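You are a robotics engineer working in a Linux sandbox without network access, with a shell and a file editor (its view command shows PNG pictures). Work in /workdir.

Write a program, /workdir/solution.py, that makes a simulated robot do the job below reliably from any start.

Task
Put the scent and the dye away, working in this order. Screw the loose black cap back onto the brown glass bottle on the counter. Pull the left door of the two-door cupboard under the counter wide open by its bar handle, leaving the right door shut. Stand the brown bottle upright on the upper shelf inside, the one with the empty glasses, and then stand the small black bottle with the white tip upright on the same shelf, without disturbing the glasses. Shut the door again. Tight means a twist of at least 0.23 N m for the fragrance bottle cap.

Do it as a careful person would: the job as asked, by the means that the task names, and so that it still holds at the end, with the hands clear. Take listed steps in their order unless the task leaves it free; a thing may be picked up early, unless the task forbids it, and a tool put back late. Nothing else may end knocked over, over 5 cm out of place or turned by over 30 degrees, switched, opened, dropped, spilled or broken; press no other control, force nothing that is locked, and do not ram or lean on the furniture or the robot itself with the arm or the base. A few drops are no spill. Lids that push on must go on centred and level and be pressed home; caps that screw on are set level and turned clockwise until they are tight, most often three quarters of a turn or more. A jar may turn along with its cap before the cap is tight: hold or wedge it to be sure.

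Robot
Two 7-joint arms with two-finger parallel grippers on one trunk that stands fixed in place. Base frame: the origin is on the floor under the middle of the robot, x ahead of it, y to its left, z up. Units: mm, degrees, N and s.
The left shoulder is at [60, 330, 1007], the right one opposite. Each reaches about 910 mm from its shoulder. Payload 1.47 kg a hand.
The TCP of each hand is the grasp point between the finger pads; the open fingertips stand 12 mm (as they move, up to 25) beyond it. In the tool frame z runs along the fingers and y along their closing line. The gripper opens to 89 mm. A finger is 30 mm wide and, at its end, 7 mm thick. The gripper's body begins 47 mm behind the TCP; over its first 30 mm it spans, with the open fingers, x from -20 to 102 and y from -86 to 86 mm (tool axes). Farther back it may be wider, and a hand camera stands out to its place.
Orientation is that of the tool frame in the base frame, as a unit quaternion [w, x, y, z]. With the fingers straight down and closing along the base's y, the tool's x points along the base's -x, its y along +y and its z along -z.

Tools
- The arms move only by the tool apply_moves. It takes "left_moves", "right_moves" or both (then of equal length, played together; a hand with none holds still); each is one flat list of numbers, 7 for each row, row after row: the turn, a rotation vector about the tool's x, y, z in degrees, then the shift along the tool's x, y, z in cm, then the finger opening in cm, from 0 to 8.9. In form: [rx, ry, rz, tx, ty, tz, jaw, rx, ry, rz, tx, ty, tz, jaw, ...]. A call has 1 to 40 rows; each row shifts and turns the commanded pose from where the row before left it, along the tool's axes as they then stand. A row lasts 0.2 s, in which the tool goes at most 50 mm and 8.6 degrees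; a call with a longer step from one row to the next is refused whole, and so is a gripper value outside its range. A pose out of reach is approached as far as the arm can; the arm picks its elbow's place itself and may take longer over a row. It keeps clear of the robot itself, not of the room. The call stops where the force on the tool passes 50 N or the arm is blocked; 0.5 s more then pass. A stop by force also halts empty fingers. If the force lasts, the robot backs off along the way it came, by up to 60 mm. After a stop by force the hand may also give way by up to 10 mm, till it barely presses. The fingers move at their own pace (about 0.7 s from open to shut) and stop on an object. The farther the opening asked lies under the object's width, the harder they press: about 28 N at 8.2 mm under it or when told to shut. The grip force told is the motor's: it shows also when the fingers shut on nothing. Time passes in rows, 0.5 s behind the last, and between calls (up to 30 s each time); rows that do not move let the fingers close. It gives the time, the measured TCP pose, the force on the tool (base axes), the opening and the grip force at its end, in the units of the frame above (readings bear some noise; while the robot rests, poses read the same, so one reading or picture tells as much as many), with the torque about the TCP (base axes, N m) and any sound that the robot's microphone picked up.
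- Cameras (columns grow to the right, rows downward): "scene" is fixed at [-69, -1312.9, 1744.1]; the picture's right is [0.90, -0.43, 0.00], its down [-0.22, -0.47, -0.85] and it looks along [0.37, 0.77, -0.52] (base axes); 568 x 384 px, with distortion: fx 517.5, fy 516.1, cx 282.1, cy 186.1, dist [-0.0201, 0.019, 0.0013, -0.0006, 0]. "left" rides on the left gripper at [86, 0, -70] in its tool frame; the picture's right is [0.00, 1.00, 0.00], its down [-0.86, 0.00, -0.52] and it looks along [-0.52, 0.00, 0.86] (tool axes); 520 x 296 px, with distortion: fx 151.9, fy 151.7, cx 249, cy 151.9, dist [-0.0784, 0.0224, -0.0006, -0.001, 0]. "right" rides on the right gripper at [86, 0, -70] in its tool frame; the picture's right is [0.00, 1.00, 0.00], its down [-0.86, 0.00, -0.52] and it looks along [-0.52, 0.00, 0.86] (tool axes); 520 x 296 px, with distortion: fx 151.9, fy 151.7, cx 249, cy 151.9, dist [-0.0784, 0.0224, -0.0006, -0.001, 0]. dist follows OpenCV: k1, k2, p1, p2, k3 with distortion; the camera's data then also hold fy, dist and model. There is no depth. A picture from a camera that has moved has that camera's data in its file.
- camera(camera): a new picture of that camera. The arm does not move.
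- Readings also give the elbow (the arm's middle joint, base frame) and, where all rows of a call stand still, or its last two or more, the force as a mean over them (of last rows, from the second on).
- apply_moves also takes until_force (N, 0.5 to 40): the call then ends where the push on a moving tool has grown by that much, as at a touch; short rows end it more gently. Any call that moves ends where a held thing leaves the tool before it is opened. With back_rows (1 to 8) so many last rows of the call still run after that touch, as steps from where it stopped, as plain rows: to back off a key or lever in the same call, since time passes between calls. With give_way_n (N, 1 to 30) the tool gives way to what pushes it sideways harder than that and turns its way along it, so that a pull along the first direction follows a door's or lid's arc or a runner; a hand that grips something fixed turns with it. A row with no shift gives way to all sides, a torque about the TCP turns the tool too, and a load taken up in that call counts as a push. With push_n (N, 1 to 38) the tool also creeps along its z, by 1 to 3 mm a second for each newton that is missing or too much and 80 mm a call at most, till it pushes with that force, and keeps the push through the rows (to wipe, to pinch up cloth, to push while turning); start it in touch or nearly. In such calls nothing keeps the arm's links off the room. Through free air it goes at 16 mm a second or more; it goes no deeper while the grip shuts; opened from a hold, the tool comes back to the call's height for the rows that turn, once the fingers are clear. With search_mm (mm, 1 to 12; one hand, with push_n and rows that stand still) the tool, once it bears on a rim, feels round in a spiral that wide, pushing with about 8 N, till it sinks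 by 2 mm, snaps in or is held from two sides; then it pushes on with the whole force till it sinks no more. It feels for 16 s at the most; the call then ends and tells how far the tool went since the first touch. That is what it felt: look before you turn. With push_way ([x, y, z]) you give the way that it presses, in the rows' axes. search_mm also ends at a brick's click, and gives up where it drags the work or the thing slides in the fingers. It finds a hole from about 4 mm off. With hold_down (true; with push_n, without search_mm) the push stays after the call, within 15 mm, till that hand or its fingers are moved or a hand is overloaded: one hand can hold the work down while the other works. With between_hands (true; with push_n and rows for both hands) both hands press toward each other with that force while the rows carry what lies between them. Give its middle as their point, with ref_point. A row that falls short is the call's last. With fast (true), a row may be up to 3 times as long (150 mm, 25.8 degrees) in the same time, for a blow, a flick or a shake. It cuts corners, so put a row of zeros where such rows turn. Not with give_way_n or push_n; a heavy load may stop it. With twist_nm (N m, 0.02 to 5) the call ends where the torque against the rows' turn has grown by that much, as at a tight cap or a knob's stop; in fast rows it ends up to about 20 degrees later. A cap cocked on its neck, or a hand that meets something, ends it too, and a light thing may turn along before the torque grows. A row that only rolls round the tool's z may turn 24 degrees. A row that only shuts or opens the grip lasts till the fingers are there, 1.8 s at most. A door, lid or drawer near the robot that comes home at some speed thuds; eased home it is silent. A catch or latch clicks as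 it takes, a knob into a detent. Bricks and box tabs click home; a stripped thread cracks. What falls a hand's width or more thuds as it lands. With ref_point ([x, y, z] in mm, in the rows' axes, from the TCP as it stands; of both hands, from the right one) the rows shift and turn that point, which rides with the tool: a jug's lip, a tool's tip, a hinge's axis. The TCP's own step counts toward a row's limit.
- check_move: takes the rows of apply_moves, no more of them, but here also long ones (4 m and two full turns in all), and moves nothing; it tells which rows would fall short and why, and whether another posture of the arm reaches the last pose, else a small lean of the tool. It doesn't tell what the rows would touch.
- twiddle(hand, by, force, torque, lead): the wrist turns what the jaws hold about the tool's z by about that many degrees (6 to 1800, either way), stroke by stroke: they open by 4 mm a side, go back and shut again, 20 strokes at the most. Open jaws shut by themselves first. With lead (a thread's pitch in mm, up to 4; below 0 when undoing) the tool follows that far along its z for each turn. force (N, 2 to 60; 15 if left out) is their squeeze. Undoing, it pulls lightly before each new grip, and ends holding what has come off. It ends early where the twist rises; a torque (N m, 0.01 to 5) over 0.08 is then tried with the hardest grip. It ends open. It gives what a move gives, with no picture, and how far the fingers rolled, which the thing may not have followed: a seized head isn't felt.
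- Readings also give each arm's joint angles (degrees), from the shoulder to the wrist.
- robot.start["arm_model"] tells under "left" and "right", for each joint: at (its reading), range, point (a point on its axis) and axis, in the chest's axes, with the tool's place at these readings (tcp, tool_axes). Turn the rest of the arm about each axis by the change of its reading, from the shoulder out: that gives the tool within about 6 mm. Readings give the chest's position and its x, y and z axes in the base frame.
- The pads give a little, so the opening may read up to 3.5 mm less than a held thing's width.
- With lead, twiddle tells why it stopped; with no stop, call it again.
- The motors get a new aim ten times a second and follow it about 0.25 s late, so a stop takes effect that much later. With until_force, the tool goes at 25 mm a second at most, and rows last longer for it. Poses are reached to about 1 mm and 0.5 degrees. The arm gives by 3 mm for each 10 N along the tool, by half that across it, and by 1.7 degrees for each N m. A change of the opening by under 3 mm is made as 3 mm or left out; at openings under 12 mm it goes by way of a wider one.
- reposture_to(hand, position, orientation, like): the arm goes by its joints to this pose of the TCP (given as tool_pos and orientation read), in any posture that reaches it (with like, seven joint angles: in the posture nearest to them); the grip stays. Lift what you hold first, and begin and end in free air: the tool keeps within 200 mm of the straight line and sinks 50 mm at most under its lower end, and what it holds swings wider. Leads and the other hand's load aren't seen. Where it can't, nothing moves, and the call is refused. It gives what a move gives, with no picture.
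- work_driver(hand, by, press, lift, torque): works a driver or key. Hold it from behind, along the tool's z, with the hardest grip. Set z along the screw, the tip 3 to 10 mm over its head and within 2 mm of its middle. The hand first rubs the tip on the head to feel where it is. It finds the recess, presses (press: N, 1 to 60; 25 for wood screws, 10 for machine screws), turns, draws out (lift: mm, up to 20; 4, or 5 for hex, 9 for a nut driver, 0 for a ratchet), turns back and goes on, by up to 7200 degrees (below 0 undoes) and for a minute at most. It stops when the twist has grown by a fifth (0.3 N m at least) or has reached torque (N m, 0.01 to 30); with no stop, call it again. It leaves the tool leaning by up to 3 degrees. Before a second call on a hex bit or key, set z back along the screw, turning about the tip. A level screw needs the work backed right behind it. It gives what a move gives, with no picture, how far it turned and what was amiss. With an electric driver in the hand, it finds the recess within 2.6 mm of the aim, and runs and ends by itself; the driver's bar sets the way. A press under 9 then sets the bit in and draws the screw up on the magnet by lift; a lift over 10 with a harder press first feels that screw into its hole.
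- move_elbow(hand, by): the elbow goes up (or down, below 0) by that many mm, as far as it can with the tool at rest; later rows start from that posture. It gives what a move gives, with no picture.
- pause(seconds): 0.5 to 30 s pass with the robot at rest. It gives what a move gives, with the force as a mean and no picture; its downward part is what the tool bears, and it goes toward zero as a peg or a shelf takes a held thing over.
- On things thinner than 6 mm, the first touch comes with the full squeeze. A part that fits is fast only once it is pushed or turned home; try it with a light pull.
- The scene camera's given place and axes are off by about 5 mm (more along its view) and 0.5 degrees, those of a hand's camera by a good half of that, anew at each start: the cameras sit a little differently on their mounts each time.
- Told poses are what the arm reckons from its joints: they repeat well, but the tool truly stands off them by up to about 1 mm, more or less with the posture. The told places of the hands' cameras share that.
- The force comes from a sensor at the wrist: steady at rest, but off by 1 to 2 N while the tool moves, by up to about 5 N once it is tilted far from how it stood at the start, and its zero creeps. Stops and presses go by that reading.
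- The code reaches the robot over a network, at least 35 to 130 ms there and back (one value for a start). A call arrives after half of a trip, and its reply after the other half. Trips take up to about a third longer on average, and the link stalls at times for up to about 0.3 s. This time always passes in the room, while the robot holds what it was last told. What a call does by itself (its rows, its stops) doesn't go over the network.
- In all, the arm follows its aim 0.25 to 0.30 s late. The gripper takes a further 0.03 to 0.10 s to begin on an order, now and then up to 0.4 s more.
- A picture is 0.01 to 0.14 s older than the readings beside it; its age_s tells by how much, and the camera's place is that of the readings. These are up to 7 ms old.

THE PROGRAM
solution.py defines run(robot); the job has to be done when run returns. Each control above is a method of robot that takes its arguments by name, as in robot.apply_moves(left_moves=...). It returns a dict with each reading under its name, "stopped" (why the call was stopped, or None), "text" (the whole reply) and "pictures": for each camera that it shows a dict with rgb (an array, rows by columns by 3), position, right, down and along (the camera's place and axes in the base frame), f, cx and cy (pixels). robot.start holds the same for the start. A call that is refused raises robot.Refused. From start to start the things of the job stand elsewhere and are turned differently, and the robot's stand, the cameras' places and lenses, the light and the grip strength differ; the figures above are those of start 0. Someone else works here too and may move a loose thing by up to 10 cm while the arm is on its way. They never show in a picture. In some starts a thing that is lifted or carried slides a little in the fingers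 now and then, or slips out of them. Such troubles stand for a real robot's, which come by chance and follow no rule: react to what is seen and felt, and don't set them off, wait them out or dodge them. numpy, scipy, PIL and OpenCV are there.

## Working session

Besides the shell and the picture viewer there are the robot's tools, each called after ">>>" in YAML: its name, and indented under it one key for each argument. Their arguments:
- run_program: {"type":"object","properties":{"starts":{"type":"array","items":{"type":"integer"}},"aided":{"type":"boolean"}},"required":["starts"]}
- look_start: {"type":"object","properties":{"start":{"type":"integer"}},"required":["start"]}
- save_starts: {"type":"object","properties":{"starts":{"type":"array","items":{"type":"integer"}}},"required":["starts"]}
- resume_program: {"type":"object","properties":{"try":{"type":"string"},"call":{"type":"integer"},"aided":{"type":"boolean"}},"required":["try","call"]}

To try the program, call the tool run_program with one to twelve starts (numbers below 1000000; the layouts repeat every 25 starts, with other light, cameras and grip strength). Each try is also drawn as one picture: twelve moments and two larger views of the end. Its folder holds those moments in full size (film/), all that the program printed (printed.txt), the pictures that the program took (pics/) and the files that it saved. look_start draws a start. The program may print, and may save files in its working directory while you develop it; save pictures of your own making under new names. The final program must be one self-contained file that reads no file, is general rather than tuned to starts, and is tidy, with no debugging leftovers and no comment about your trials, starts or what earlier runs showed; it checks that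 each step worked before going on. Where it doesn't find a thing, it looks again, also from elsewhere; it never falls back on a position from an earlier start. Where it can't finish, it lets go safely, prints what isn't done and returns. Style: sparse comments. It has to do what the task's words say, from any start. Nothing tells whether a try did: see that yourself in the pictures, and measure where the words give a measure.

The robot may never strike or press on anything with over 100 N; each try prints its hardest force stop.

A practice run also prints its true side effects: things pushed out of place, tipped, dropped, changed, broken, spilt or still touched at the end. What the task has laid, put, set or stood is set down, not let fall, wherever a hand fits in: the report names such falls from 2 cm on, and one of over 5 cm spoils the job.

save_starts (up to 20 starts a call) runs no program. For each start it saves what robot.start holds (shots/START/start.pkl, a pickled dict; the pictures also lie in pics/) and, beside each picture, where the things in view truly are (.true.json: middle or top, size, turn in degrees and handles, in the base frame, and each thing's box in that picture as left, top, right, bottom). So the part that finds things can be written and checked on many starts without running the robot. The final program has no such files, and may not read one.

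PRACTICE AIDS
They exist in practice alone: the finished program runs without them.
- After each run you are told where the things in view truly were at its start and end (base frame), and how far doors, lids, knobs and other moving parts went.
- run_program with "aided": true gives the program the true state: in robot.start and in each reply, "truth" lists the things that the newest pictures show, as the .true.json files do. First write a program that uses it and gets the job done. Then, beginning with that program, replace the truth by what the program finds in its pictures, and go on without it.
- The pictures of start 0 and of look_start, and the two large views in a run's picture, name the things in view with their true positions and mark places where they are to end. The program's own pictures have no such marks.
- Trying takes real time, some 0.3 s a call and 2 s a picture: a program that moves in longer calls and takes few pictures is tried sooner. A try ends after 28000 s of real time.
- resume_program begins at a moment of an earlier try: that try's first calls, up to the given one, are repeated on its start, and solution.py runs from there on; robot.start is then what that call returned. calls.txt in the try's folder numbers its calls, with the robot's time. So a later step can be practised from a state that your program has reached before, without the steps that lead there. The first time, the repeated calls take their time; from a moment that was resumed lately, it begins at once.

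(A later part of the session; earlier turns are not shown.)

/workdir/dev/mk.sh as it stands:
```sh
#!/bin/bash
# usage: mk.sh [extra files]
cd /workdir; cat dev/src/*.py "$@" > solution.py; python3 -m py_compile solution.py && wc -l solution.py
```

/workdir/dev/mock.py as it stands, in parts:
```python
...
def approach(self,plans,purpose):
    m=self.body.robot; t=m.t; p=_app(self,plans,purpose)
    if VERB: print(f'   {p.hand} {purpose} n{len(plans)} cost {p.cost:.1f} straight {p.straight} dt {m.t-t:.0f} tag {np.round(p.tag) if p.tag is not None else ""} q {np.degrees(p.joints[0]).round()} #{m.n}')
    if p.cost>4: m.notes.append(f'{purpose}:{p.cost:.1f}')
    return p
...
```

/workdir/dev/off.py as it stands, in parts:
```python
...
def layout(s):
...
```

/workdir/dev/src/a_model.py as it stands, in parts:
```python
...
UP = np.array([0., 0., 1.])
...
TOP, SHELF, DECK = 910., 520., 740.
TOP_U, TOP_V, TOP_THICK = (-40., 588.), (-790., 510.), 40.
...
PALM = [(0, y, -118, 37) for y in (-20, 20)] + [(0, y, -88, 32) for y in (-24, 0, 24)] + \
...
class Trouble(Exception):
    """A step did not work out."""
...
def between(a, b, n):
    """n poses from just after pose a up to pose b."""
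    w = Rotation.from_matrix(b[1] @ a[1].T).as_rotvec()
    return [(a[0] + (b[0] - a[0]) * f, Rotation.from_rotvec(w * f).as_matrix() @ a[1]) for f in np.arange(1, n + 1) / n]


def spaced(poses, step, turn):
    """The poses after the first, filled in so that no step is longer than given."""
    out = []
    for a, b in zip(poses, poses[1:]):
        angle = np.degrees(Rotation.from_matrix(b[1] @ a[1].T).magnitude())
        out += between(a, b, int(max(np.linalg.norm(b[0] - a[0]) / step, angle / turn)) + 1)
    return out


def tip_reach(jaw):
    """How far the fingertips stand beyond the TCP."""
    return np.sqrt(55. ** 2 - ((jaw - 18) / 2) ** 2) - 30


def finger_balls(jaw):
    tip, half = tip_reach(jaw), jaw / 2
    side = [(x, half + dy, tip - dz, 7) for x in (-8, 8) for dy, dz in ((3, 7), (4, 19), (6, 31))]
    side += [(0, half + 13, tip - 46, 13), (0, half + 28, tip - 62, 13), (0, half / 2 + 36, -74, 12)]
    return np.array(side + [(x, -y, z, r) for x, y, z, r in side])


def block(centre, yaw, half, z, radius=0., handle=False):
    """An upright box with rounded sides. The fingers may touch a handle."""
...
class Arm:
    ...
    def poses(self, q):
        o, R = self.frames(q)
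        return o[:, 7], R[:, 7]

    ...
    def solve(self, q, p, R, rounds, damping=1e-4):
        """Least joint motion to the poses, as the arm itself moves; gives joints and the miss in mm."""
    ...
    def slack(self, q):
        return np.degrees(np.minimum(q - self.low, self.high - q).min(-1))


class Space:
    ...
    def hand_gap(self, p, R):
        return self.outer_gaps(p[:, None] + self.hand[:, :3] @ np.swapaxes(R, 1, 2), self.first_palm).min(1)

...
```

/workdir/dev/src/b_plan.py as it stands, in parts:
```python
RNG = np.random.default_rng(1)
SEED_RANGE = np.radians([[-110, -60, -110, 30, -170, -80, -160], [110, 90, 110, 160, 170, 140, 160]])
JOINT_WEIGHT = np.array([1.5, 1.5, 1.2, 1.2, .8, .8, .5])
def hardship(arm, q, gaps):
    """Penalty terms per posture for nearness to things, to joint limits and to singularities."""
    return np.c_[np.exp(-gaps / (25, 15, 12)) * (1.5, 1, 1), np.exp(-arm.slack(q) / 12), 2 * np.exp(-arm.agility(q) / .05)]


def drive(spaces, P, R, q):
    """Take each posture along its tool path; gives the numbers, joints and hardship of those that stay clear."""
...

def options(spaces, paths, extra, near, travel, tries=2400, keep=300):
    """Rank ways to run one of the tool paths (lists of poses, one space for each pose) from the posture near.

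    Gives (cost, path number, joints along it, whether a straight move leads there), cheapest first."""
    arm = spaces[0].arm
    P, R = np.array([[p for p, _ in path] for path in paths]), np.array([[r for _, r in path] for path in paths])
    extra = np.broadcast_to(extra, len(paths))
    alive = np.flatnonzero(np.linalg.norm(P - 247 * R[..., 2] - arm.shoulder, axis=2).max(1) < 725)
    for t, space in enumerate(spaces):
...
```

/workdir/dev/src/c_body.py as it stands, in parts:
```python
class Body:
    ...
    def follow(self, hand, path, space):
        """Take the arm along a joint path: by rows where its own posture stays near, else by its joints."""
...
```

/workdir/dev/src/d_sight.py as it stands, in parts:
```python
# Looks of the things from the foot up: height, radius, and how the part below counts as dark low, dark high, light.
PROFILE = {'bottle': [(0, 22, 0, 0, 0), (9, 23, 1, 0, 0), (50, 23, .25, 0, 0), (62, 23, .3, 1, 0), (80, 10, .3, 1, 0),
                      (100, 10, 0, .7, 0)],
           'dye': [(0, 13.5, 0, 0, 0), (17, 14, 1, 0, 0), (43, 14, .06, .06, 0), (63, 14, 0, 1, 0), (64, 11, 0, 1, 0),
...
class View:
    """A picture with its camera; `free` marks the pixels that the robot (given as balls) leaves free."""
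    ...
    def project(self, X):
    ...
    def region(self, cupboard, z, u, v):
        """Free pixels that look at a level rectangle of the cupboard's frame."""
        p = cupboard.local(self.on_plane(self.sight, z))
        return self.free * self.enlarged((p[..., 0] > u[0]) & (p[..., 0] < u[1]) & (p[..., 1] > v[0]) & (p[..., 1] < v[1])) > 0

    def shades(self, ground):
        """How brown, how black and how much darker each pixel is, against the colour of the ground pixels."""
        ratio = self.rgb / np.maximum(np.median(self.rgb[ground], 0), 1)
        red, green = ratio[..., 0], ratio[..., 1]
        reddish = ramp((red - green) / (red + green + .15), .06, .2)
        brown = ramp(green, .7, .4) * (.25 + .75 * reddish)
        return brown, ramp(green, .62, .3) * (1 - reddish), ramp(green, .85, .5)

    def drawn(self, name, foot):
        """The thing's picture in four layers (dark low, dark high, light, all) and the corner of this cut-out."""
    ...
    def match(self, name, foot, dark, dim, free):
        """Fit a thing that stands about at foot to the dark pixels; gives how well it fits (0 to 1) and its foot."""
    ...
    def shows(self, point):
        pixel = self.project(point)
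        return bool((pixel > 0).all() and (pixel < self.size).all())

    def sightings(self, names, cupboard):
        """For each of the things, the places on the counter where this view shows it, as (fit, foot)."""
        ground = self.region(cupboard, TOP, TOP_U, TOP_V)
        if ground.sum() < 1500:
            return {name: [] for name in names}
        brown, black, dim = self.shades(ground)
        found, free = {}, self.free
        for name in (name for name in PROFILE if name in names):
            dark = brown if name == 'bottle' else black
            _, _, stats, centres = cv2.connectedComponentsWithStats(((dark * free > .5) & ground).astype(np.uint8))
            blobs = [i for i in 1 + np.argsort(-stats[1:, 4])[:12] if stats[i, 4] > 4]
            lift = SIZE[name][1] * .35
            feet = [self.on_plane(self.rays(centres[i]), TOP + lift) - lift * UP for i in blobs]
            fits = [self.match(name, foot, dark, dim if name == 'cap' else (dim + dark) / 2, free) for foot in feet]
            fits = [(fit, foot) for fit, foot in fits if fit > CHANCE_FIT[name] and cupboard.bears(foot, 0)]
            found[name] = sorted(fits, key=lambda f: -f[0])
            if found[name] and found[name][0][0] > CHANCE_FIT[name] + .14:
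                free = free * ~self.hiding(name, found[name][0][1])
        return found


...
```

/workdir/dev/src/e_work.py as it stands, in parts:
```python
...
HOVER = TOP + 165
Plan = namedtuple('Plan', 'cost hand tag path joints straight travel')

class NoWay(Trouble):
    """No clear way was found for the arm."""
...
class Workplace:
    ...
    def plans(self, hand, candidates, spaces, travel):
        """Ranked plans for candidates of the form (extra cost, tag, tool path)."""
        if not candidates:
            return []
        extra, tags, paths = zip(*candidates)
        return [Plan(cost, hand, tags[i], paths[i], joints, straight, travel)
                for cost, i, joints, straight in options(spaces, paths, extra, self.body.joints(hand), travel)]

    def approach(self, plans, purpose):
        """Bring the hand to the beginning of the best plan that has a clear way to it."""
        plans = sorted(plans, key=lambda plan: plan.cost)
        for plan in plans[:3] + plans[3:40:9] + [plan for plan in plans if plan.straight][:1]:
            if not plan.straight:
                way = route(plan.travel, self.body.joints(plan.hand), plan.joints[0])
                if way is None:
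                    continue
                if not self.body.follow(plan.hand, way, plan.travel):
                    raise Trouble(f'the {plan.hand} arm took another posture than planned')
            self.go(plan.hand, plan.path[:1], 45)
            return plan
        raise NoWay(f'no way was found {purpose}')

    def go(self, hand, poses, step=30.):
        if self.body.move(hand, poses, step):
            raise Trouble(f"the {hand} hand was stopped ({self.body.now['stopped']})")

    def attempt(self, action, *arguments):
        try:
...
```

```bash
cd /workdir; python3 - <<'EOF'
import re
s=open('dev/src/b_plan.py').read()
a=s.index('def options('); 
s=s[:a]+'''def leads(start, p, R, height):
    """Tool paths from the pose start to each of the poses p, R that arch toward the height."""
    f = np.linspace(0, 1, 19)[1:, None]
    share = f * f * (3 - 2 * f)
    arch = 3 * f * (1 - f) * ((1 - f) * max(height - start[0][2], 0) + f * np.maximum(height - p[:, None, 2:], 0))
    turns = Rotation.from_matrix(R @ start[1].T).as_rotvec()[:, None] * share
    return (start[0] + (p[:, None] - start[0]) * share + arch * UP,
            Rotation.from_rotvec(turns.reshape(-1, 3)).as_matrix().reshape(len(p), -1, 3, 3) @ start[1])


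def options(spaces, paths, extra, near, travel, tries=2400, keep=240):
    """Rank ways to run one of the tool paths (lists of poses, one space for each pose) from the posture near.

    Gives (cost, path number, joints along it, tool poses that lead there or None), cheapest first."""
    arm = spaces[0].arm
    P, R = np.array([[p for p, _ in path] for path in paths]), np.array([[r for _, r in path] for path in paths])
    extra = np.broadcast_to(extra, len(paths))
    alive = np.flatnonzero(np.linalg.norm(P - 247 * R[..., 2] - arm.shoulder, axis=2).max(1) < 725)
    for t, space in enumerate(spaces):
        if len(alive):
            alive = alive[space.hand_gap(P[alive, t], R[alive, t]) > 0]
    if not len(alive):
        return []
    found = []

    def effort(q):
        return .15 * np.linalg.norm((q - near) * JOINT_WEIGHT, axis=-1)

    def add(q, which, surcharge, lead):
        rows, Q, cost = drive(spaces, P[which], R[which], q)
        found.extend((c + effort(way[0]) + extra[which[i]] + surcharge[i], which[i], way, lead(i))
                     for c, i, way in zip(cost, rows, Q))

    which = np.resize(RNG.permutation(alive), min(tries, 60 * len(alive)))
    q, miss = arm.solve(RNG.uniform(*SEED_RANGE, (len(which), 7)), P[which, 0], R[which, 0], 18, 1e-3)
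    ok = (miss < 3) & (arm.slack(q) > 3)
    q, which = q[ok], which[ok]
    if len(q):
        gaps = spaces[0].gaps(q)
        guess = hardship(arm, q, gaps).sum(1) + effort(q) + extra[which] + RNG.uniform(0, .7, len(q))
        order = [i for i in np.argsort(guess) if gaps[i].min() > 0]
        for first in range(0, len(order), keep):
            part = order[first:first + keep]
            add(q[part], which[part], np.full(len(part), 1.), lambda i: None)
            if len(found) > keep // 3:
                break

    promise = extra + 20 + RNG.uniform(0, .5, len(paths))
    for cost, i, _, _ in found:
        promise[i] = min(promise[i], cost)
    which = alive[np.argsort(promise[alive])[:keep // 2]]
    start = [part[0] for part in arm.poses(near)]
    for number, height in enumerate((0, TOP + 220, TOP + 450)):
        X, M = leads(start, P[which, 0], R[which, 0], height)
        rows, Q, cost = drive([travel] * X.shape[1], X, M, np.tile(near, (len(which), 1)))
        if len(rows):
            add(Q[:, -1], which[rows], .3 * cost + .1 * number, lambda i: list(zip(X[rows[i]], M[rows[i]])))
            which = np.delete(which, rows[cost < 1.5])
        if not len(which):
            break
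    return sorted(found, key=lambda option: option[0])


def rehearse(space, q, poses):
    """The joints with which the arm runs along the poses from the posture q, or None if it would not stay clear."""
    arm, path = space.arm, [q]
    for p, R in spaced([[part[0] for part in arm.poses(q)]] + list(poses), 20, 6):
        q, miss = arm.solve(path[-1], p, R, 4)
        if miss[0] > 2:
            return None
        path.append(q[0])
    gaps = space.gaps(np.array(path))
    return path if (gaps > np.minimum(gaps[0] - 2, 0)).all() else None


def line(q0, q1, step=.05):
    return np.linspace(q0, q1, int(np.linalg.norm((q1 - q0) * JOINT_WEIGHT) / step) + 2)


def route(space, q0, q1, lean=28.):
    """A clear joint path from q0 to q1 that keeps a load upright, or None (two random trees, then short cuts)."""
    arm, load = space.arm, space.load
    ends = np.array([q0, q1])
    end_gaps = space.gaps(ends)
    if load:
        lean = max(lean, load.lean(arm.poses(ends)[1]).max() + 3)

    def apart(a, b):
        return np.linalg.norm((a[:, None] - b) * JOINT_WEIGHT, axis=2)

    def clear(q):
        need = np.minimum(wanted, (np.minimum(end_gaps, wanted) - 2 + 40 * apart(q, ends)[..., None]).min(1))
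        ok = (space.gaps(q) > need).all(1) & (arm.slack(q) > min(2, arm.slack(ends).min() - .5))
        return ok & (load.lean(arm.poses(q)[1]) < lean) if load else ok

    def levelled(q):
        p, R = arm.poses(q)
        axis = np.cross(R @ load.up, UP)
        axis *= (np.radians(load.lean(R)) / np.maximum(np.linalg.norm(axis, axis=1), 1e-9))[:, None]
        return arm.solve(q, p, Rotation.from_rotvec(axis).as_matrix() @ R, 4, 1e-2)[0]

    def grown(tree, goals):
        nearest = apart(goals, tree[0]).argmin(1)
        way = goals - tree[0][nearest]
        way *= .06 / np.maximum(np.linalg.norm(way * JOINT_WEIGHT, axis=1, keepdims=True), .36)
        steps = tree[0][nearest, None] + way[:, None] * np.arange(1, 7)[:, None]
        free = np.cumprod(clear(steps.reshape(-1, 7)).reshape(-1, 6), 1).sum(1)
        return np.vstack([tree[0], steps[free > 1, free[free > 1] - 1]]), np.r_[tree[1], nearest[free > 1]]

    def branch(tree, i):
        return [tree[0][i]] + (branch(tree, tree[1][i]) if i else [])

    def shortened(path):
        for _ in range(60):
            i, j = np.sort(RNG.choice(len(path), 2, replace=False))
            cut = line(path[i], path[j])
            if len(cut) < j - i and clear(cut).all():
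                path = np.vstack([path[:i], cut, path[j + 1:]])
        return path

    for wanted, rounds in ((22, 14), (10, 30)):
        trees, tried = [(ends[:1], [0]), (ends[1:], [0])], set()
        for _ in range(rounds):
            distance = apart(trees[0][0], trees[1][0])
            pairs = [(i, distance[i].argmin()) for i in np.argsort(distance.min(1))]
            for i, j in [pair for pair in pairs if pair not in tried][:3]:
                tried.add((i, j))
                if clear(line(trees[0][0][i], trees[1][0][j])).all():
                    stops = branch(trees[0], i)[::-1] + branch(trees[1], j)
                    return shortened(np.vstack([q0] + [line(a, b)[1:] for a, b in zip(stops, stops[1:])]))
            nodes = np.vstack([tree[0] for tree in trees])
            goals = nodes[RNG.integers(len(nodes), size=30)] + RNG.normal(0, .5, (30, 7)) * RNG.uniform(.2, 1.3, (30, 1))
            trees = [grown(tree, levelled(goals) if load else goals) for tree in trees]
    return None
'''
open('dev/src/b_plan.py','w').write(s)

s=open('dev/src/e_work.py').read()
s=s.replace("joints straight travel'","joints lead travel'")
s=s.replace('''        return [Plan(cost, hand, tags[i], paths[i], joints, straight, travel)
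                for cost, i, joints, straight in options''','''        return [Plan(cost, hand, tags[i], paths[i], joints, lead, travel)
                for cost, i, joints, lead in options''')
a=s.index('    def approach('); b=s.index('    def go(')
s=s[:a]+'''    def approach(self, plans, purpose):
        """Bring the hand to the beginning of the best plan that has a clear way to it."""
        plans = sorted(plans, key=lambda plan: plan.cost)
        for plan in plans[:2] + [plan for plan in plans[2:] if plan.lead][:6] + plans[2:40:10]:
            if plan.lead:
                if not rehearse(plan.travel, self.body.joints(plan.hand), plan.lead):
                    continue
                self.go(plan.hand, thinned([self.body.pose(plan.hand)] + plan.lead), 45)
            if np.abs(self.body.joints(plan.hand) - plan.joints[0]).max() > np.radians(10 if plan.lead else 0):
                way = route(plan.travel, self.body.joints(plan.hand), plan.joints[0])
                if way is None:
                    continue
                if not self.body.follow(plan.hand, way, plan.travel):
                    raise Trouble(f'the {plan.hand} arm took another posture than planned')
                self.go(plan.hand, plan.path[:1], 45)
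            return plan
        raise NoWay(f'no way was found {purpose}')

'''+s[b:]
open('dev/src/e_work.py','w').write(s)

s=open('dev/src/a_model.py').read()
a=s.index('def spaced('); b=s.index('def tip_reach')
s=s[:a]+'''def spaced(poses, step, turn):
    """Poses along the given ones, from after the first on, with steps no longer than given."""
    out = []
    for a, b in zip(poses, poses[1:]):
        out += between(a, b, int(span(a, b, step, turn)) + 1)
    return out


def span(a, b, step, turn):
    return max(np.linalg.norm(b[0] - a[0]) / step, np.degrees(Rotation.from_matrix(b[1] @ a[1].T).magnitude()) / turn)


def thinned(poses):
    """The poses after the first, without those that one row can skip."""
    out = poses[:1]
    for pose, after in zip(poses[1:], poses[2:]):
        if span(out[-1], after, 45, 7) >= 1:
            out.append(pose)
    return out[1:] + poses[-1:]


'''+s[b:]
open('dev/src/a_model.py','w').write(s)
s=open('dev/mock.py').read()
s=s.replace("straight {p.straight}","lead {bool(p.lead)}")
open('dev/mock.py','w').write(s)
EOF
export OMP_NUM_THREADS=1 OPENBLAS_NUM_THREADS=1; (V=1 python3 dev/mock.py 4 > /tmp/m4.txt &) ; V=1 python3 dev/mock.py 0; sleep 5; cat /tmp/m4.txt
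```

```text
   left to park the left hand n301 cost 0.3 lead True dt 3 tag  q [  24.  -33.  -16.   97.  -10.  115. -124.] #1
   right to the bottle n510 cost 1.3 lead True dt 6 tag [44. 36.] q [ 54.  14. -55. 106.  74.  44. -88.] #2
   right to set the bottle down n323 cost 2.1 lead True dt 1 tag [ 653. -141.  910.] q [  54.   17.  -48.  115.   87.   45. -106.] #7
   right to the bottle n227 cost 1.7 lead True dt 3 tag 90 q [ 38.  42. -47.  45.  30. 101. -84.] #11
   right to the cap n220 cost 1.0 lead True dt 3 tag 90 q [ 41.  45. -72.  58.  43. 101.  46.] #19
   right to the neck n80 cost 1.6 lead False dt 14 tag  q [  44.   44.  -57.   51.   36.   99. -132.] #30
   right to the cap n254 cost 0.4 lead True dt 1 tag  q [ 46.  57. -88.  44.  64. 112. 132.] #36
Trouble: no way was found to the other hand.
   right to set the bottle down n191 cost 1.2 lead True dt 1 tag [ 623. -181.  910.] q [ 61.  57. -96.  70.  60. 105. 120.] #40
   right to the cap n32 cost 1.7 lead True dt 6 tag  q [ 59.  45. -81.  67.  45. 100.  -1.] #44
   left to hold the bottle n25 cost 3.5 lead False dt 15 tag [-42.  13.  42.] q [ 48.   2.  -6. 139.  -0. -38.   0.] #52
   left to park the left hand n321 cost 0.6 lead True dt 5 tag  q [ -2. -55. -18. 122.  17.  87.  38.] #61
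   right to the door n88 cost 2.4 lead False dt 27 tag [819   0   1  30  75 180] q [  42.  -21.  -22.  166. -138.   35.  -32.] #74
   right to the bottle n296 cost 3.3 lead True dt 6 tag [-35.  36.] q [ 65.  -1. -27. 115. -61.  63. 101.] #85
   right to set the bottle down n124 cost 2.2 lead False dt 22 tag [688. -11. 520.] q [ 47.  79. -17. 128.   3. -77.  22.] #97
   right to the dye n253 cost 3.7 lead True dt 6 tag [60. 44.] q [ 32.  -4. -12. 118.  48.  37. -72.] #102
   right to set the dye down n110 cost 2.2 lead True dt 6 tag [688. -91. 520.] q [  3.  75.  19. 134.   6. -74. -22.] #107
   right to the door n106 cost 2.1 lead True dt 7 tag [819  10   1  42  75 180] q [ 34.  40.  60.  85. -36.  90.  -5.] #112
Done.
0  sim 251 calls 123 rep 14 pics 10 door 88 gap (1.1, 52, 1) lean 27 cpu 91 [0] fetch-bottle-r [68] [4] [5] [36] [47] [42] [25] [24]
   left to park the left hand n303 cost 0.2 lead True dt 2 tag  q [  37.  -36.  -22.   97.  -14.  117. -128.] #1
   right to the bottle n216 cost 1.6 lead True dt 3 tag 90 q [  43.   37.  -38.   51.   22.   97. -105.] #2
   right to the cap n225 cost 1.4 lead True dt 1 tag 90 q [ 38.  42. -50.  50.  31.  99. -43.] #10
   right to the neck n71 cost 0.6 lead True dt 7 tag  q [  45.   36.  -39.   57.   21.   94. -121.] #17
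   right to the cap n33 cost 1.7 lead True dt 5 tag  q [ 55.  46. -68.  53.  43. 102.  47.] #23
   left to hold the bottle n21 cost 2.0 lead True dt 5 tag [-76.  13.  42.] q [  46.    4.  -41.  117.   90.   69. -118.] #25
   left to park the left hand n332 cost 0.4 lead True dt 5 tag  q [  38.  -36.  -22.   96.  -14.  117. -117.] #34
   right to the door n99 cost 2.4 lead False dt 25 tag [819   0   1  42  88 180] q [ 42. -11. -10. 152. -98.  25. -59.] #46
   right to the bottle n316 cost 3.0 lead True dt 6 tag [-36.  44.] q [ 69.  13. -28.  96. -42.  67.  93.] #57
   right to set the bottle down n150 cost 2.0 lead False dt 20 tag [688.  89. 520.] q [ 47.  69.  -4. 123.  13. -56.   8.] #71
   right to the dye n240 cost 3.7 lead False dt 13 tag [22. 44.] q [ 56.  21. -25.  96.  -3.  21.  16.] #79
   right to set the dye down n145 cost 2.4 lead False dt 21 tag [688. -31. 520.] q [ 16.  74.  19. 129.  16. -71. -17.] #94
   right to the door n123 cost 2.2 lead False dt 19 tag [819   0   1  42  88 180] q [ 61.  32.  19.  80. -11.  72. -11.] #104
Done.
4  sim 234 calls 115 rep 17 pics 8 door 88 gap (2.3, 25, 1) lean 22 cpu 85 [0] [41] [25] [44] [39] [47] [36]
```

```bash
cd /workdir; dev/mk.sh dev/dbg.py
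```

```text
1541 solution.py
```

>>> run_program:
  starts: [4,1]

```text
start 4: the program ran to its end; ended at 38 s after 21 calls; force stops 0; side effects: none; picture: runs/015_start4/film.png
truly, at the start (base frame, mm): lemon fragrance bottle middle [621.0, -80.0, 960.0], turned 100.0 degrees; left wax counter cupboard door middle [582.0, 36.0, 510.0], turned to 0.0 degrees (shut 0.0, open 94.0); dye bottle middle [716.0, 80.0, 954.0], turned -90.0 degrees; fragrance bottle cap middle [660.0, -170.0, 919.0], turned -90.0 degrees; dropper cap middle [716.0, 80.0, 989.0], turned -90.0 degrees
truly, at the end (base frame, mm): lemon fragrance bottle middle [622.0, -83.0, 960.0], turned 99.0 degrees; left wax counter cupboard door middle [582.0, 36.0, 510.0], turned to 0.0 degrees (shut 0.0, open 94.0); dye bottle middle [716.0, 80.0, 954.0], turned -90.0 degrees; fragrance bottle cap middle [660.0, -170.0, 919.0], turned -90.0 degrees; dropper cap middle [716.0, 80.0, 989.0], turned -90.0 degrees; decoration mould middle [949.0, -274.0, 921.0], turned -78.0 degrees; candle wick middle [937.0, 34.0, 973.0], turned 30.0 degrees; candle wick middle [953.0, 20.0, 973.0], turned -90.0 degrees; candle wick middle [952.0, 52.0, 973.0], turned -10.0 degrees; wick tin middle [953.0, 36.0, 940.0], turned -90.0 degrees; candle wick middle [969.0, 36.0, 973.0], turned -50.0 degrees
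truly, parts that move: left wax counter cupboard door turns from 0 (shut) to 94 (open) degrees: 0 at the start, 0 to 0 on the way, 0 at the end
   #1 t5.5 apply_ l7  p[309.7, 370.7, 1247.1] F[-0.2, -0.2, -0.2] T[0.01, -0.06, 0.0] w88.8/0 
   #2 t13.5 apply_ r10  p[626.7, -72.0, 1085.3] F[0.2, 0.5, 0.7] T[-0.09, 0.01, 0.01] w76.1/0 
   #3 t15.8 apply_ r6  p[621.8, -82.2, 973.7] F[-0.2, 0.0, 0.4] T[0.0, -0.02, 0.01] w76.1/0 
   #4 t17.6 apply_ r1  p[621.9, -82.6, 973.5] F[0.0, 0.0, 0.1] T[-0.03, 0.0, 0.0] w44.9/24 
   #5 t18.6 apply_ r1  p[621.8, -82.5, 973.5] F[-0.1, 0.1, 0.0] T[-0.02, -0.01, 0.0] w76.3/0 
   #6 t20.3 apply_ r5  p[622.3, -83.0, 973.1] F[0.0, 0.2, -0.1] T[-0.03, 0.0, 0.0] w76.3/0 
   #7 t22.1 apply_ r1  p[622.2, -82.6, 973.1] F[-0.2, 0.1, 0.1] T[-0.01, -0.04, 0.0] w46.8/24 
   #8 t23.3 apply_ r1  p[622.2, -82.6, 973.1] F[-0.1, 0.2, 0.0] T[-0.04, -0.02, 0.0] w76.3/0 
   #9 t24.9 apply_ r4  p[621.9, -81.8, 1075.0] F[-0.2, 0.2, 0.0] T[-0.03, -0.04, 0.0] w76.3/0 
   #10 t27.7 apply_ r3  p[661.8, -172.1, 1075.0] F[-0.2, 0.3, 0.3] T[-0.03, -0.02, 0.0] w48.5/0 
Trouble: the cap is not where it was.
Trouble: no way was found to the cap.
Trouble: no way was found to the cap.
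Trouble: no way was found to the cap.
Not done: setting the cap on, tightening the cap, opening the door, shelving the brown bottle, shelving the dye, shutting the door.

start 1: the program ran to its end; ended at 56 s after 29 calls; force stops 0; side effects: none; picture: runs/015_start1/film.png
truly, at the start (base frame, mm): lemon fragrance bottle middle [783.0, -77.0, 960.0], turned -123.0 degrees; left wax counter cupboard door middle [632.0, -14.0, 510.0], turned to 0.0 degrees (shut 0.0, open 94.0); dye bottle middle [710.0, 63.0, 954.0], turned -90.0 degrees; dropper cap middle [710.0, 63.0, 989.0], turned -90.0 degrees
truly, at the end (base frame, mm): lemon fragrance bottle middle [638.0, -88.0, 960.0], turned -113.0 degrees; left wax counter cupboard door middle [632.0, -14.0, 510.0], turned to 0.0 degrees (shut 0.0, open 94.0); dye bottle middle [710.0, 63.0, 954.0], turned -90.0 degrees; fragrance bottle cap middle [710.0, -220.0, 919.0], turned -90.0 degrees; decoration mould middle [943.0, -291.0, 921.0], turned -78.0 degrees; dropper cap middle [710.0, 63.0, 989.0], turned -90.0 degrees; candle wick middle [987.0, -16.0, 973.0], turned 30.0 degrees; candle wick middle [1003.0, -30.0, 973.0], turned -90.0 degrees; wick tin middle [1003.0, -14.0, 940.0], turned -90.0 degrees; candle wick middle [1002.0, 2.0, 973.0], turned -10.0 degrees; candle wick middle [1019.0, -14.0, 973.0], turned -50.0 degrees
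truly, parts that move: left wax counter cupboard door turns from 0 (shut) to 94 (open) degrees: 0 at the start, 0 to 0 on the way, 0 at the end
   #1 t5.2 apply_ l7  p[309.0, 370.3, 1246.9] F[0.0, 0.0, -0.1] T[0.0, 0.02, 0.01] w88.8/0 
   #2 t14.9 apply_ r28  p[740.1, -122.2, 1075.3] F[-0.1, 0.0, -0.2] T[0.03, -0.04, 0.0] w76.1/0 
   #3 t16.7 apply_ r3  p[726.7, -119.7, 988.8] F[-0.2, 0.0, 0.0] T[0.02, -0.02, 0.0] w76.1/0 
   #4 t19.3 apply_ r4  p[781.4, -77.1, 952.0] F[-0.3, -0.1, 0.0] T[0.02, -0.03, -0.01] w76.1/0 
   #5 t21.1 apply_ r1  p[781.4, -76.9, 951.9] F[-0.4, 0.1, -0.2] T[0.03, -0.04, 0.0] w46.3/28 
   #6 t22.3 apply_ r3  p[781.1, -76.7, 981.2] F[-0.2, 0.1, -1.7] T[0.03, -0.04, -0.02] w46.3/28 
   #7 t25.6 apply_ r4  p[634.8, -87.3, 979.9] F[-0.2, 0.3, -1.5] T[0.01, -0.02, -0.01] w46.3/28 
   #8 t28.1 apply_ r11 {'until_force': 4.0} p[636.8, -88.5, 951.7] F[-0.1, 0.3, -0.2] T[0.05, -0.06, 0.0] w46.3/28 stopped in row 10 (right hand): the force on the tool changed by as much as was asked; the commanded pose now lies on the row's line, as far along as the tool got
   #9 t29.1 apply_ r1  p[635.9, -88.3, 951.8] F[0.0, 0.0, -0.2] T[0.04, -0.04, 0.02] w76.1/0 
   #10 t31.0 apply_ r6  p[589.3, -141.4, 1075.0] F[-0.2, 0.1, -0.2] T[0.03, -0.04, 0.0] w76.1/0 
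   #11 t35.4 apply_ r10  p[692.4, -234.2, 1074.3] F[-0.1, 0.2, -0.3] T[-0.02, -0.02, 0.01] w48.0/0 
Trouble: the cap is not where it was.
   #12 t42.4 apply_ r1  p[699.5, -234.4, 1075.5] F[-0.1, 0.2, -0.1] T[-0.01, -0.02, 0.01] w48.0/0 
Trouble: the cap is not where it was.
   #13 t49.2 apply_ r1  p[699.5, -234.5, 1075.5] F[0.0, 0.1, -0.1] T[-0.01, 0.0, 0.01] w48.0/0 
Trouble: the cap is not where it was.
   #14 t55.8 apply_ r1  p[700.2, -235.5, 1074.6] F[-0.1, 0.1, -0.2] T[-0.02, -0.01, 0.02] w48.0/0 
Trouble: the cap is not where it was.
Not done: setting the cap on, tightening the cap, opening the door, shelving the brown bottle, shelving the dye, shutting the door.
```

```bash
ls /workdir/runs
```

```text
003_start0
004_start0
005_start20
006_start20
007_start20
008_start4
009_start4
010_start4
011_start4
012_start4
013_start4
015_start1
015_start4
```

```bash
cd /workdir; ls runs/015_start4 runs/015_start4/pics runs/015_start1/pics; cat dev/mont.py; cat runs/015_start4/pics/$(ls runs/015_start4/pics | grep json | head -1); cat runs/015_start4/calls.txt | head -30
```

```text
runs/015_start1/pics:
000_left.json
000_left.png
000_right.json
000_right.png
000_scene.json
000_scene.png
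005_right.json
005_right.png
007_right.json
007_right.png
019_right.json
019_right.png
020_scene.json
020_scene.png
021_left.json
021_left.png
022_right.json
022_right.png
025_right.json
025_right.png
026_scene.json
026_scene.png
027_left.json
027_left.png
028_right.json
028_right.png
031_right.json
031_right.png
032_scene.json
032_scene.png
033_left.json
033_left.png
034_right.json
034_right.png
037_right.json
037_right.png

runs/015_start4:
calls.txt
film
film.png
pics
printed.txt
solution.py

runs/015_start4/pics:
000_left.json
000_left.png
000_right.json
000_right.png
000_scene.json
000_scene.png
005_right.json
005_right.png
016_right.json
016_right.png
017_scene.json
017_scene.png
018_left.json
018_left.png
019_right.json
019_right.png
020_scene.json
020_scene.png
021_left.json
021_left.png
022_right.json
022_right.png
023_scene.json
023_scene.png
024_left.json
024_left.png
025_right.json
025_right.png
import sys
from PIL import Image
# usage: mont.py out cols scale files...
out=sys.argv[1]; cols=int(sys.argv[2]); sc=float(sys.argv[3]); fs=sys.argv[4:]
ims=[Image.open(f).convert('RGB') for f in fs]
ims=[im.resize((int(im.width*sc),int(im.height*sc)),Image.BICUBIC) for im in ims]
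w=max(i.width for i in ims); h=max(i.height for i in ims)
M=Image.new('RGB',(w*cols,h*((len(ims)+cols-1)//cols)))
for i,im in enumerate(ims): M.paste(im,((i%cols)*w,(i//cols)*h))
M.save(out)
{"position": [270.9, 161.2, 1285.7], "right": [0.0011, 1.0, 0.0012], "down": [0.8562, -0.0015, 0.5168], "along": [0.5168, 0.0004, -0.8562], "f": 151.9, "cx": 249.0, "cy": 151.9, "fy": 151.7, "dist": [-0.0784, 0.0224, -0.0006, -0.001, 0], "model": "radial", "age_s": 0.043}1 5.5 s apply_moves
2 13.5 s apply_moves
3 13.6 s camera
4 15.8 s apply_moves
5 17.6 s apply_moves
6 18.6 s apply_moves
7 20.3 s apply_moves
8 22.1 s apply_moves
9 23.3 s apply_moves
10 24.9 s apply_moves
11 27.7 s apply_moves
12 27.8 s camera
13 29.1 s camera
14 29.2 s camera
15 29.4 s camera
16 33.2 s camera
17 33.4 s camera
18 33.6 s camera
19 37.3 s camera
20 37.5 s camera
21 37.6 s camera
```

```bash
cd /workdir; python3 dev/mont.py dev/a.png 2 1.5 runs/015_start4/pics/{005,016}_right.png runs/015_start1/pics/{005,007,019,025}_right.png
```

```text
(no output)
```

View /workdir/dev/a.png

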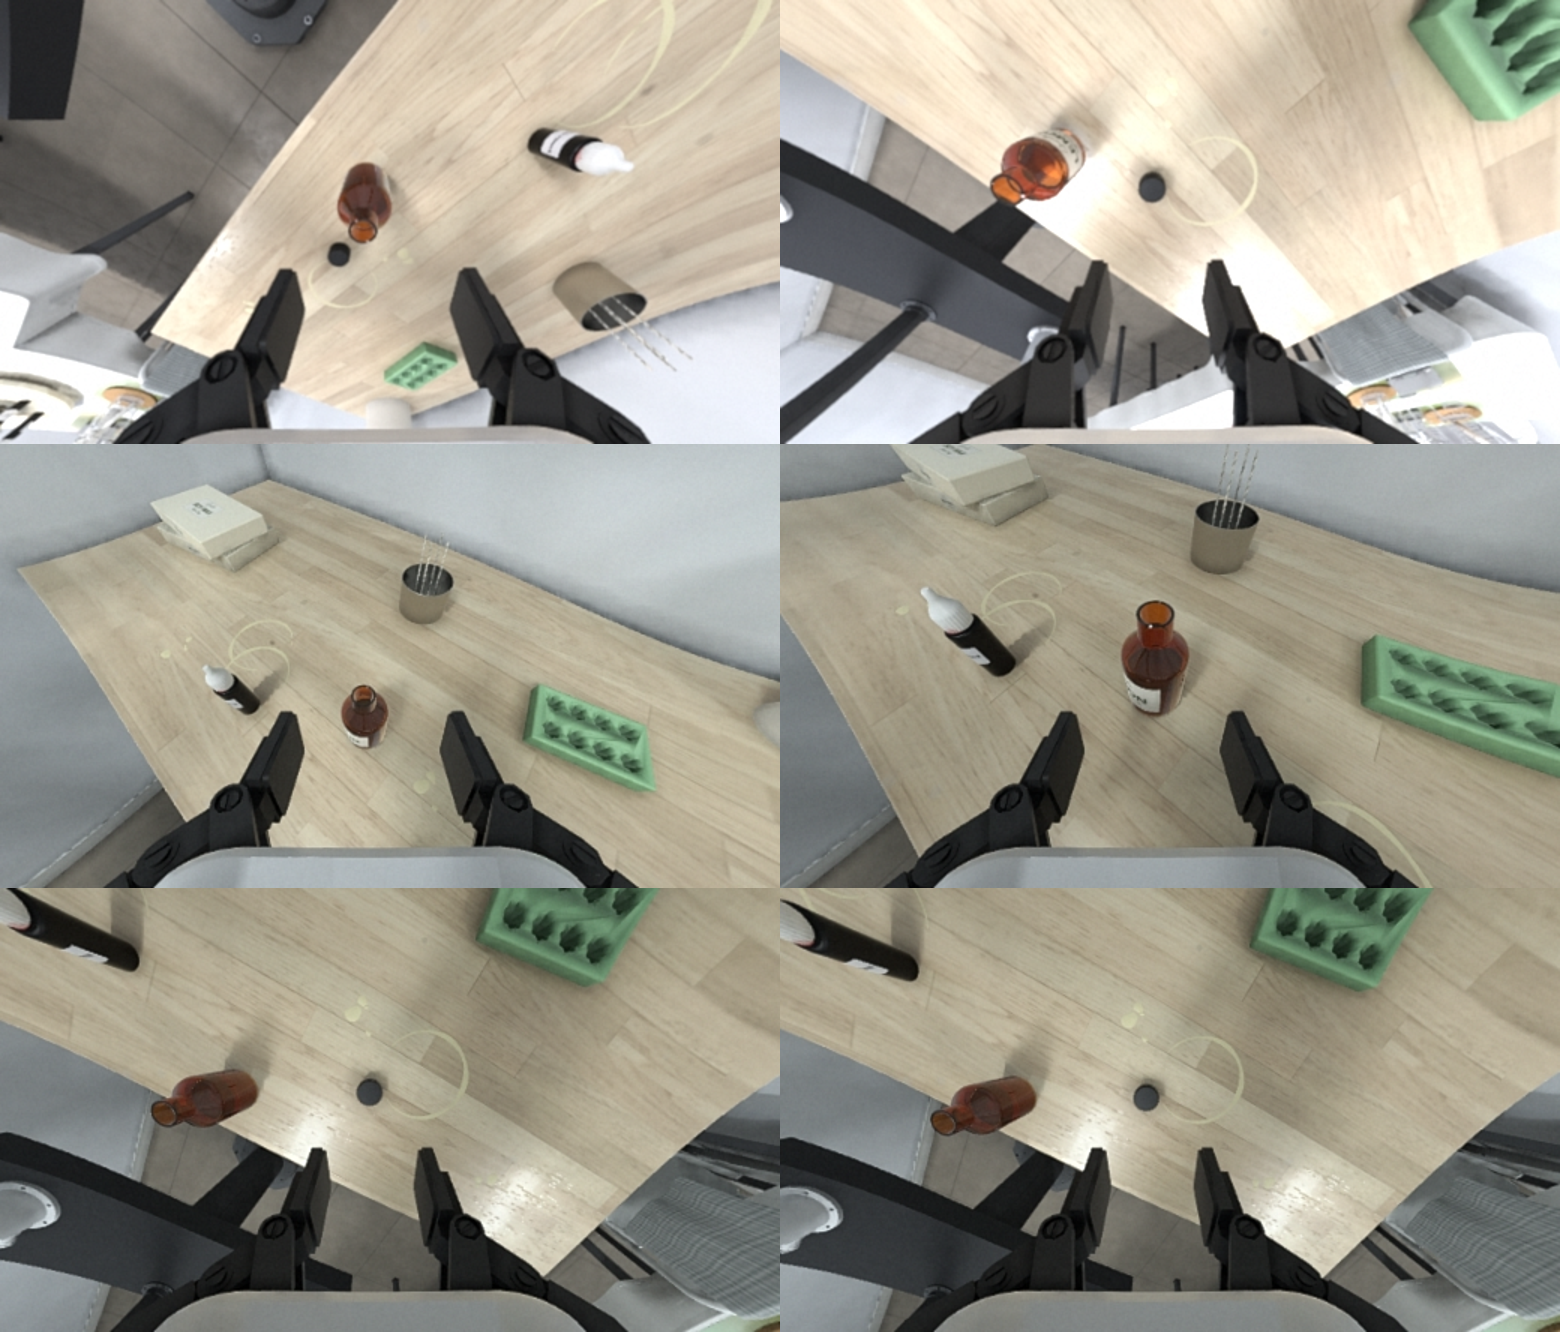

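```bash
cd /workdir; cat >> dev/off.py <<'EOF'

from PIL import Image
CAM_AXES=np.array([[0,1,0],[-.856,0,-.517],[-.517,0,.856]])
def runview(path,jaw=76):
    d=json.load(open(path+'.json')); d['rgb']=np.array(Image.open(path+'.png').convert('RGB'))
    if 'scene' in path: return View(d,[])
    A=np.array([d['right'],d['down'],d['along']]); R=A.T@CAM_AXES; p=np.array(d['position'])-R@(86,0,-70)
    own=np.vstack([np.array(PALM)+(0,0,0,3),finger_balls(jaw),[(0,y,-64,24) for y in range(-40,41,10)]])
    return View(d,np.c_[p+own[:,:3]@R.T,own[:,3]])
EOF
cat > dev/t5.py <<'EOF'
exec(open('dev/off.py').read())
CHANCE_FIT.update(bottle=.1,dye=.1,cap=.1)
for run,s,pics in (('015_start4',4,[('005',76),('016',48)]),('015_start1',1,[('005',76),('007',76),('019',48),('025',48)])):
    d,cup,th,arms=layout(s); print(th)
    for p,jaw in pics:
        v=runview(f'runs/{run}/pics/{p}_right',jaw)
        print(run,p,{n:[(round(f,2),x.round(1)[:2].tolist()) for f,x in l[:3]] for n,l in v.sightings(['bottle','dye','cap'],cup).items()})
        g=v.region(cup,TOP,TOP_U,TOP_V); px=v.project(th['cap']+9*UP).astype(int)
        if v.shows(th['cap']): print(np.median(v.rgb[g],0), v.rgb[px[1],px[0]])
EOF
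python3 dev/t5.py
```

```text
{'bottle': array([621., -80., 910.]), 'dye': array([716.,  80., 910.]), 'cap': array([ 660., -170.,  910.])}
015_start4 005 {'bottle': [(0.53, [622.4, -81.5])], 'dye': [(0.69, [719.2, 84.6]), (0.31, [659.7, -168.6])], 'cap': [(0.73, [661.7, -172.1]), (0.38, [1066.2, 91.3]), (0.38, [1066.3, 91.6])]}
[214. 199. 177.] [50. 50. 50.]
015_start4 016 {'bottle': [(0.5, [616.4, -80.8]), (0.5, [616.1, -80.8])], 'dye': [(0.62, [660.1, -172.0])], 'cap': []}
[242. 225. 201.] [74. 74. 79.]
{'bottle': array([783., -77., 910.]), 'dye': array([710.,  63., 910.]), 'cap': array([ 710., -220.,  910.])}
015_start1 005 {'bottle': [(0.45, [782.0, -75.9]), (0.44, [781.9, -75.9])], 'dye': [(0.74, [708.5, 62.5]), (0.24, [1034.2, 28.1]), (0.23, [1034.5, 28.0])], 'cap': [(0.27, [1082.4, -15.2]), (0.26, [1051.2, 46.8])]}
[181. 173. 149.] [166. 174. 178.]
015_start1 007 {'bottle': [(0.52, [780.9, -76.5]), (0.52, [780.9, -76.5]), (0.51, [780.9, -76.5])], 'dye': [(0.79, [708.4, 61.6])], 'cap': [(0.45, [1123.5, -2.7]), (0.45, [1095.6, 67.1]), (0.45, [1123.8, -2.7])]}
015_start1 019 {'bottle': [(0.49, [634.1, -88.1])], 'dye': [(0.48, [705.1, -221.2]), (0.32, [707.0, 62.0]), (0.12, [927.4, -322.3])], 'cap': [(0.54, [701.9, 98.8]), (0.11, [944.2, -352.9]), (0.11, [944.3, -352.9])]}
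[173. 165. 141.] [57. 60. 62.]
015_start1 025 {'bottle': [(0.5, [633.8, -87.9])], 'dye': [(0.48, [705.3, -221.1]), (0.37, [706.9, 61.9]), (0.2, [931.7, -323.9])], 'cap': [(0.54, [700.5, 99.7]), (0.13, [943.6, -353.2]), (0.13, [943.8, -353.1])]}
[174. 166. 142.] [61. 66. 68.]
```

```bash
cd /workdir; cat dev/t.py; python3 - <<'EOF'
s=open('dev/src/d_sight.py').read()
s=s.replace('''(80, 10, .3, 1, 0),
                      (100, 10, 0, .7, 0)],''','''(80, 10, .3, 1, 0),
                      (94, 10, 0, .7, 0), (95, 13, 0, 0, 0), (106, 13, 0, 0, 0)],''')
s=s.replace('''            found[name] = sorted(fits''','''            if name == 'dye' and 'cap' in names:
                fits = [(fit, foot) for fit, foot in fits if fit > self.match('cap', foot, dark, dim, free)[0] - .1]
            found[name] = sorted(fits''')
open('dev/src/d_sight.py','w').write(s)
EOF
python3 dev/t5.py
```

```text
exec(open('dev/off.py').read())
import os
out=[]
for s in sorted(map(int,os.listdir('shots'))):
    d,cup,th,arms=layout(s); V=start_views(d,arms); c=find_cupboard(V)
    e=cup.local(c.at(BAR_U,BAR_V,0))[:2]-(BAR_U,BAR_V)
    out.append(f"{s}:{e[0]:.0f},{e[1]:.0f},{c.yaw-cup.yaw:.1f}")
print('  '.join(out))
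{'bottle': array([621., -80., 910.]), 'dye': array([716.,  80., 910.]), 'cap': array([ 660., -170.,  910.])}
015_start4 005 {'bottle': [(0.53, [621.9, -80.8])], 'dye': [(0.69, [719.2, 84.6])], 'cap': [(0.79, [661.6, -171.9]), (0.38, [1066.2, 91.3]), (0.38, [1066.3, 91.6])]}
[214. 199. 177.] [50. 50. 50.]
015_start4 016 {'bottle': [(0.5, [615.8, -80.6]), (0.5, [615.7, -80.5])], 'dye': [(0.62, [660.1, -172.0])], 'cap': []}
[242. 225. 201.] [74. 74. 79.]
{'bottle': array([783., -77., 910.]), 'dye': array([710.,  63., 910.]), 'cap': array([ 710., -220.,  910.])}
015_start1 005 {'bottle': [(0.47, [782.1, -75.6]), (0.47, [782.2, -75.6])], 'dye': [(0.74, [708.5, 62.5]), (0.24, [1034.2, 28.1]), (0.23, [1034.5, 28.0])], 'cap': [(0.27, [1082.4, -15.2]), (0.26, [1051.2, 46.8])]}
[181. 173. 149.] [166. 174. 178.]
015_start1 007 {'bottle': [(0.52, [781.3, -76.2]), (0.52, [781.3, -76.2]), (0.52, [781.2, -76.3])], 'dye': [(0.79, [708.4, 61.6])], 'cap': [(0.45, [1123.5, -2.7]), (0.45, [1095.6, 67.1]), (0.45, [1123.8, -2.7])]}
015_start1 019 {'bottle': [(0.51, [633.5, -87.7])], 'dye': [(0.48, [705.1, -221.2]), (0.12, [927.4, -322.3]), (0.11, [926.8, -321.3])], 'cap': [(0.54, [701.9, 98.8]), (0.11, [944.2, -352.9]), (0.11, [944.3, -352.9])]}
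[173. 165. 141.] [57. 60. 62.]
015_start1 025 {'bottle': [(0.52, [633.5, -87.8])], 'dye': [(0.48, [705.3, -221.1]), (0.2, [931.7, -323.9])], 'cap': [(0.54, [700.5, 99.7]), (0.13, [943.6, -353.2]), (0.13, [943.8, -353.1])]}
[174. 166. 142.] [61. 66. 68.]
```

```bash
cd /workdir; cat >> dev/t5.py <<'EOF'
        print('   cap alone',[(round(f,2),x.round(1)[:2].tolist()) for f,x in v.sightings(['bottle','cap'],cup)['cap'][:2]])
        if p=='016':
            b,k,dim=v.shades(g); (low,high,light,inside),corner=v.drawn('cap',th['cap']); h,w=inside.shape
            cut=lambda a:a[corner[1]:corner[1]+h,corner[0]:corner[0]+w]
            cv2.imwrite('dev/a.png',cv2.resize(np.hstack([cut(k),cut(dim),inside,cut(v.rgb[...,1])/255])*255,None,fx=8,fy=8,interpolation=0))
EOF
python3 dev/t5.py | grep alone
```

```text
   cap alone [(0.79, [661.6, -171.9]), (0.38, [1066.2, 91.3])]
   cap alone [(0.68, [660.9, -171.0])]
   cap alone [(0.43, [707.4, 87.0]), (0.27, [1082.4, -15.2])]
   cap alone [(0.48, [710.1, 104.5]), (0.45, [1123.5, -2.7])]
   cap alone [(0.58, [707.9, -220.3]), (0.54, [701.9, 98.8])]
   cap alone [(0.54, [700.5, 99.7]), (0.52, [708.1, -220.3])][ WARN:0@3.231] global loadsave.cpp:1063 imwrite_ Unsupported depth image for selected encoder is fallbacked to CV_8U.
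```

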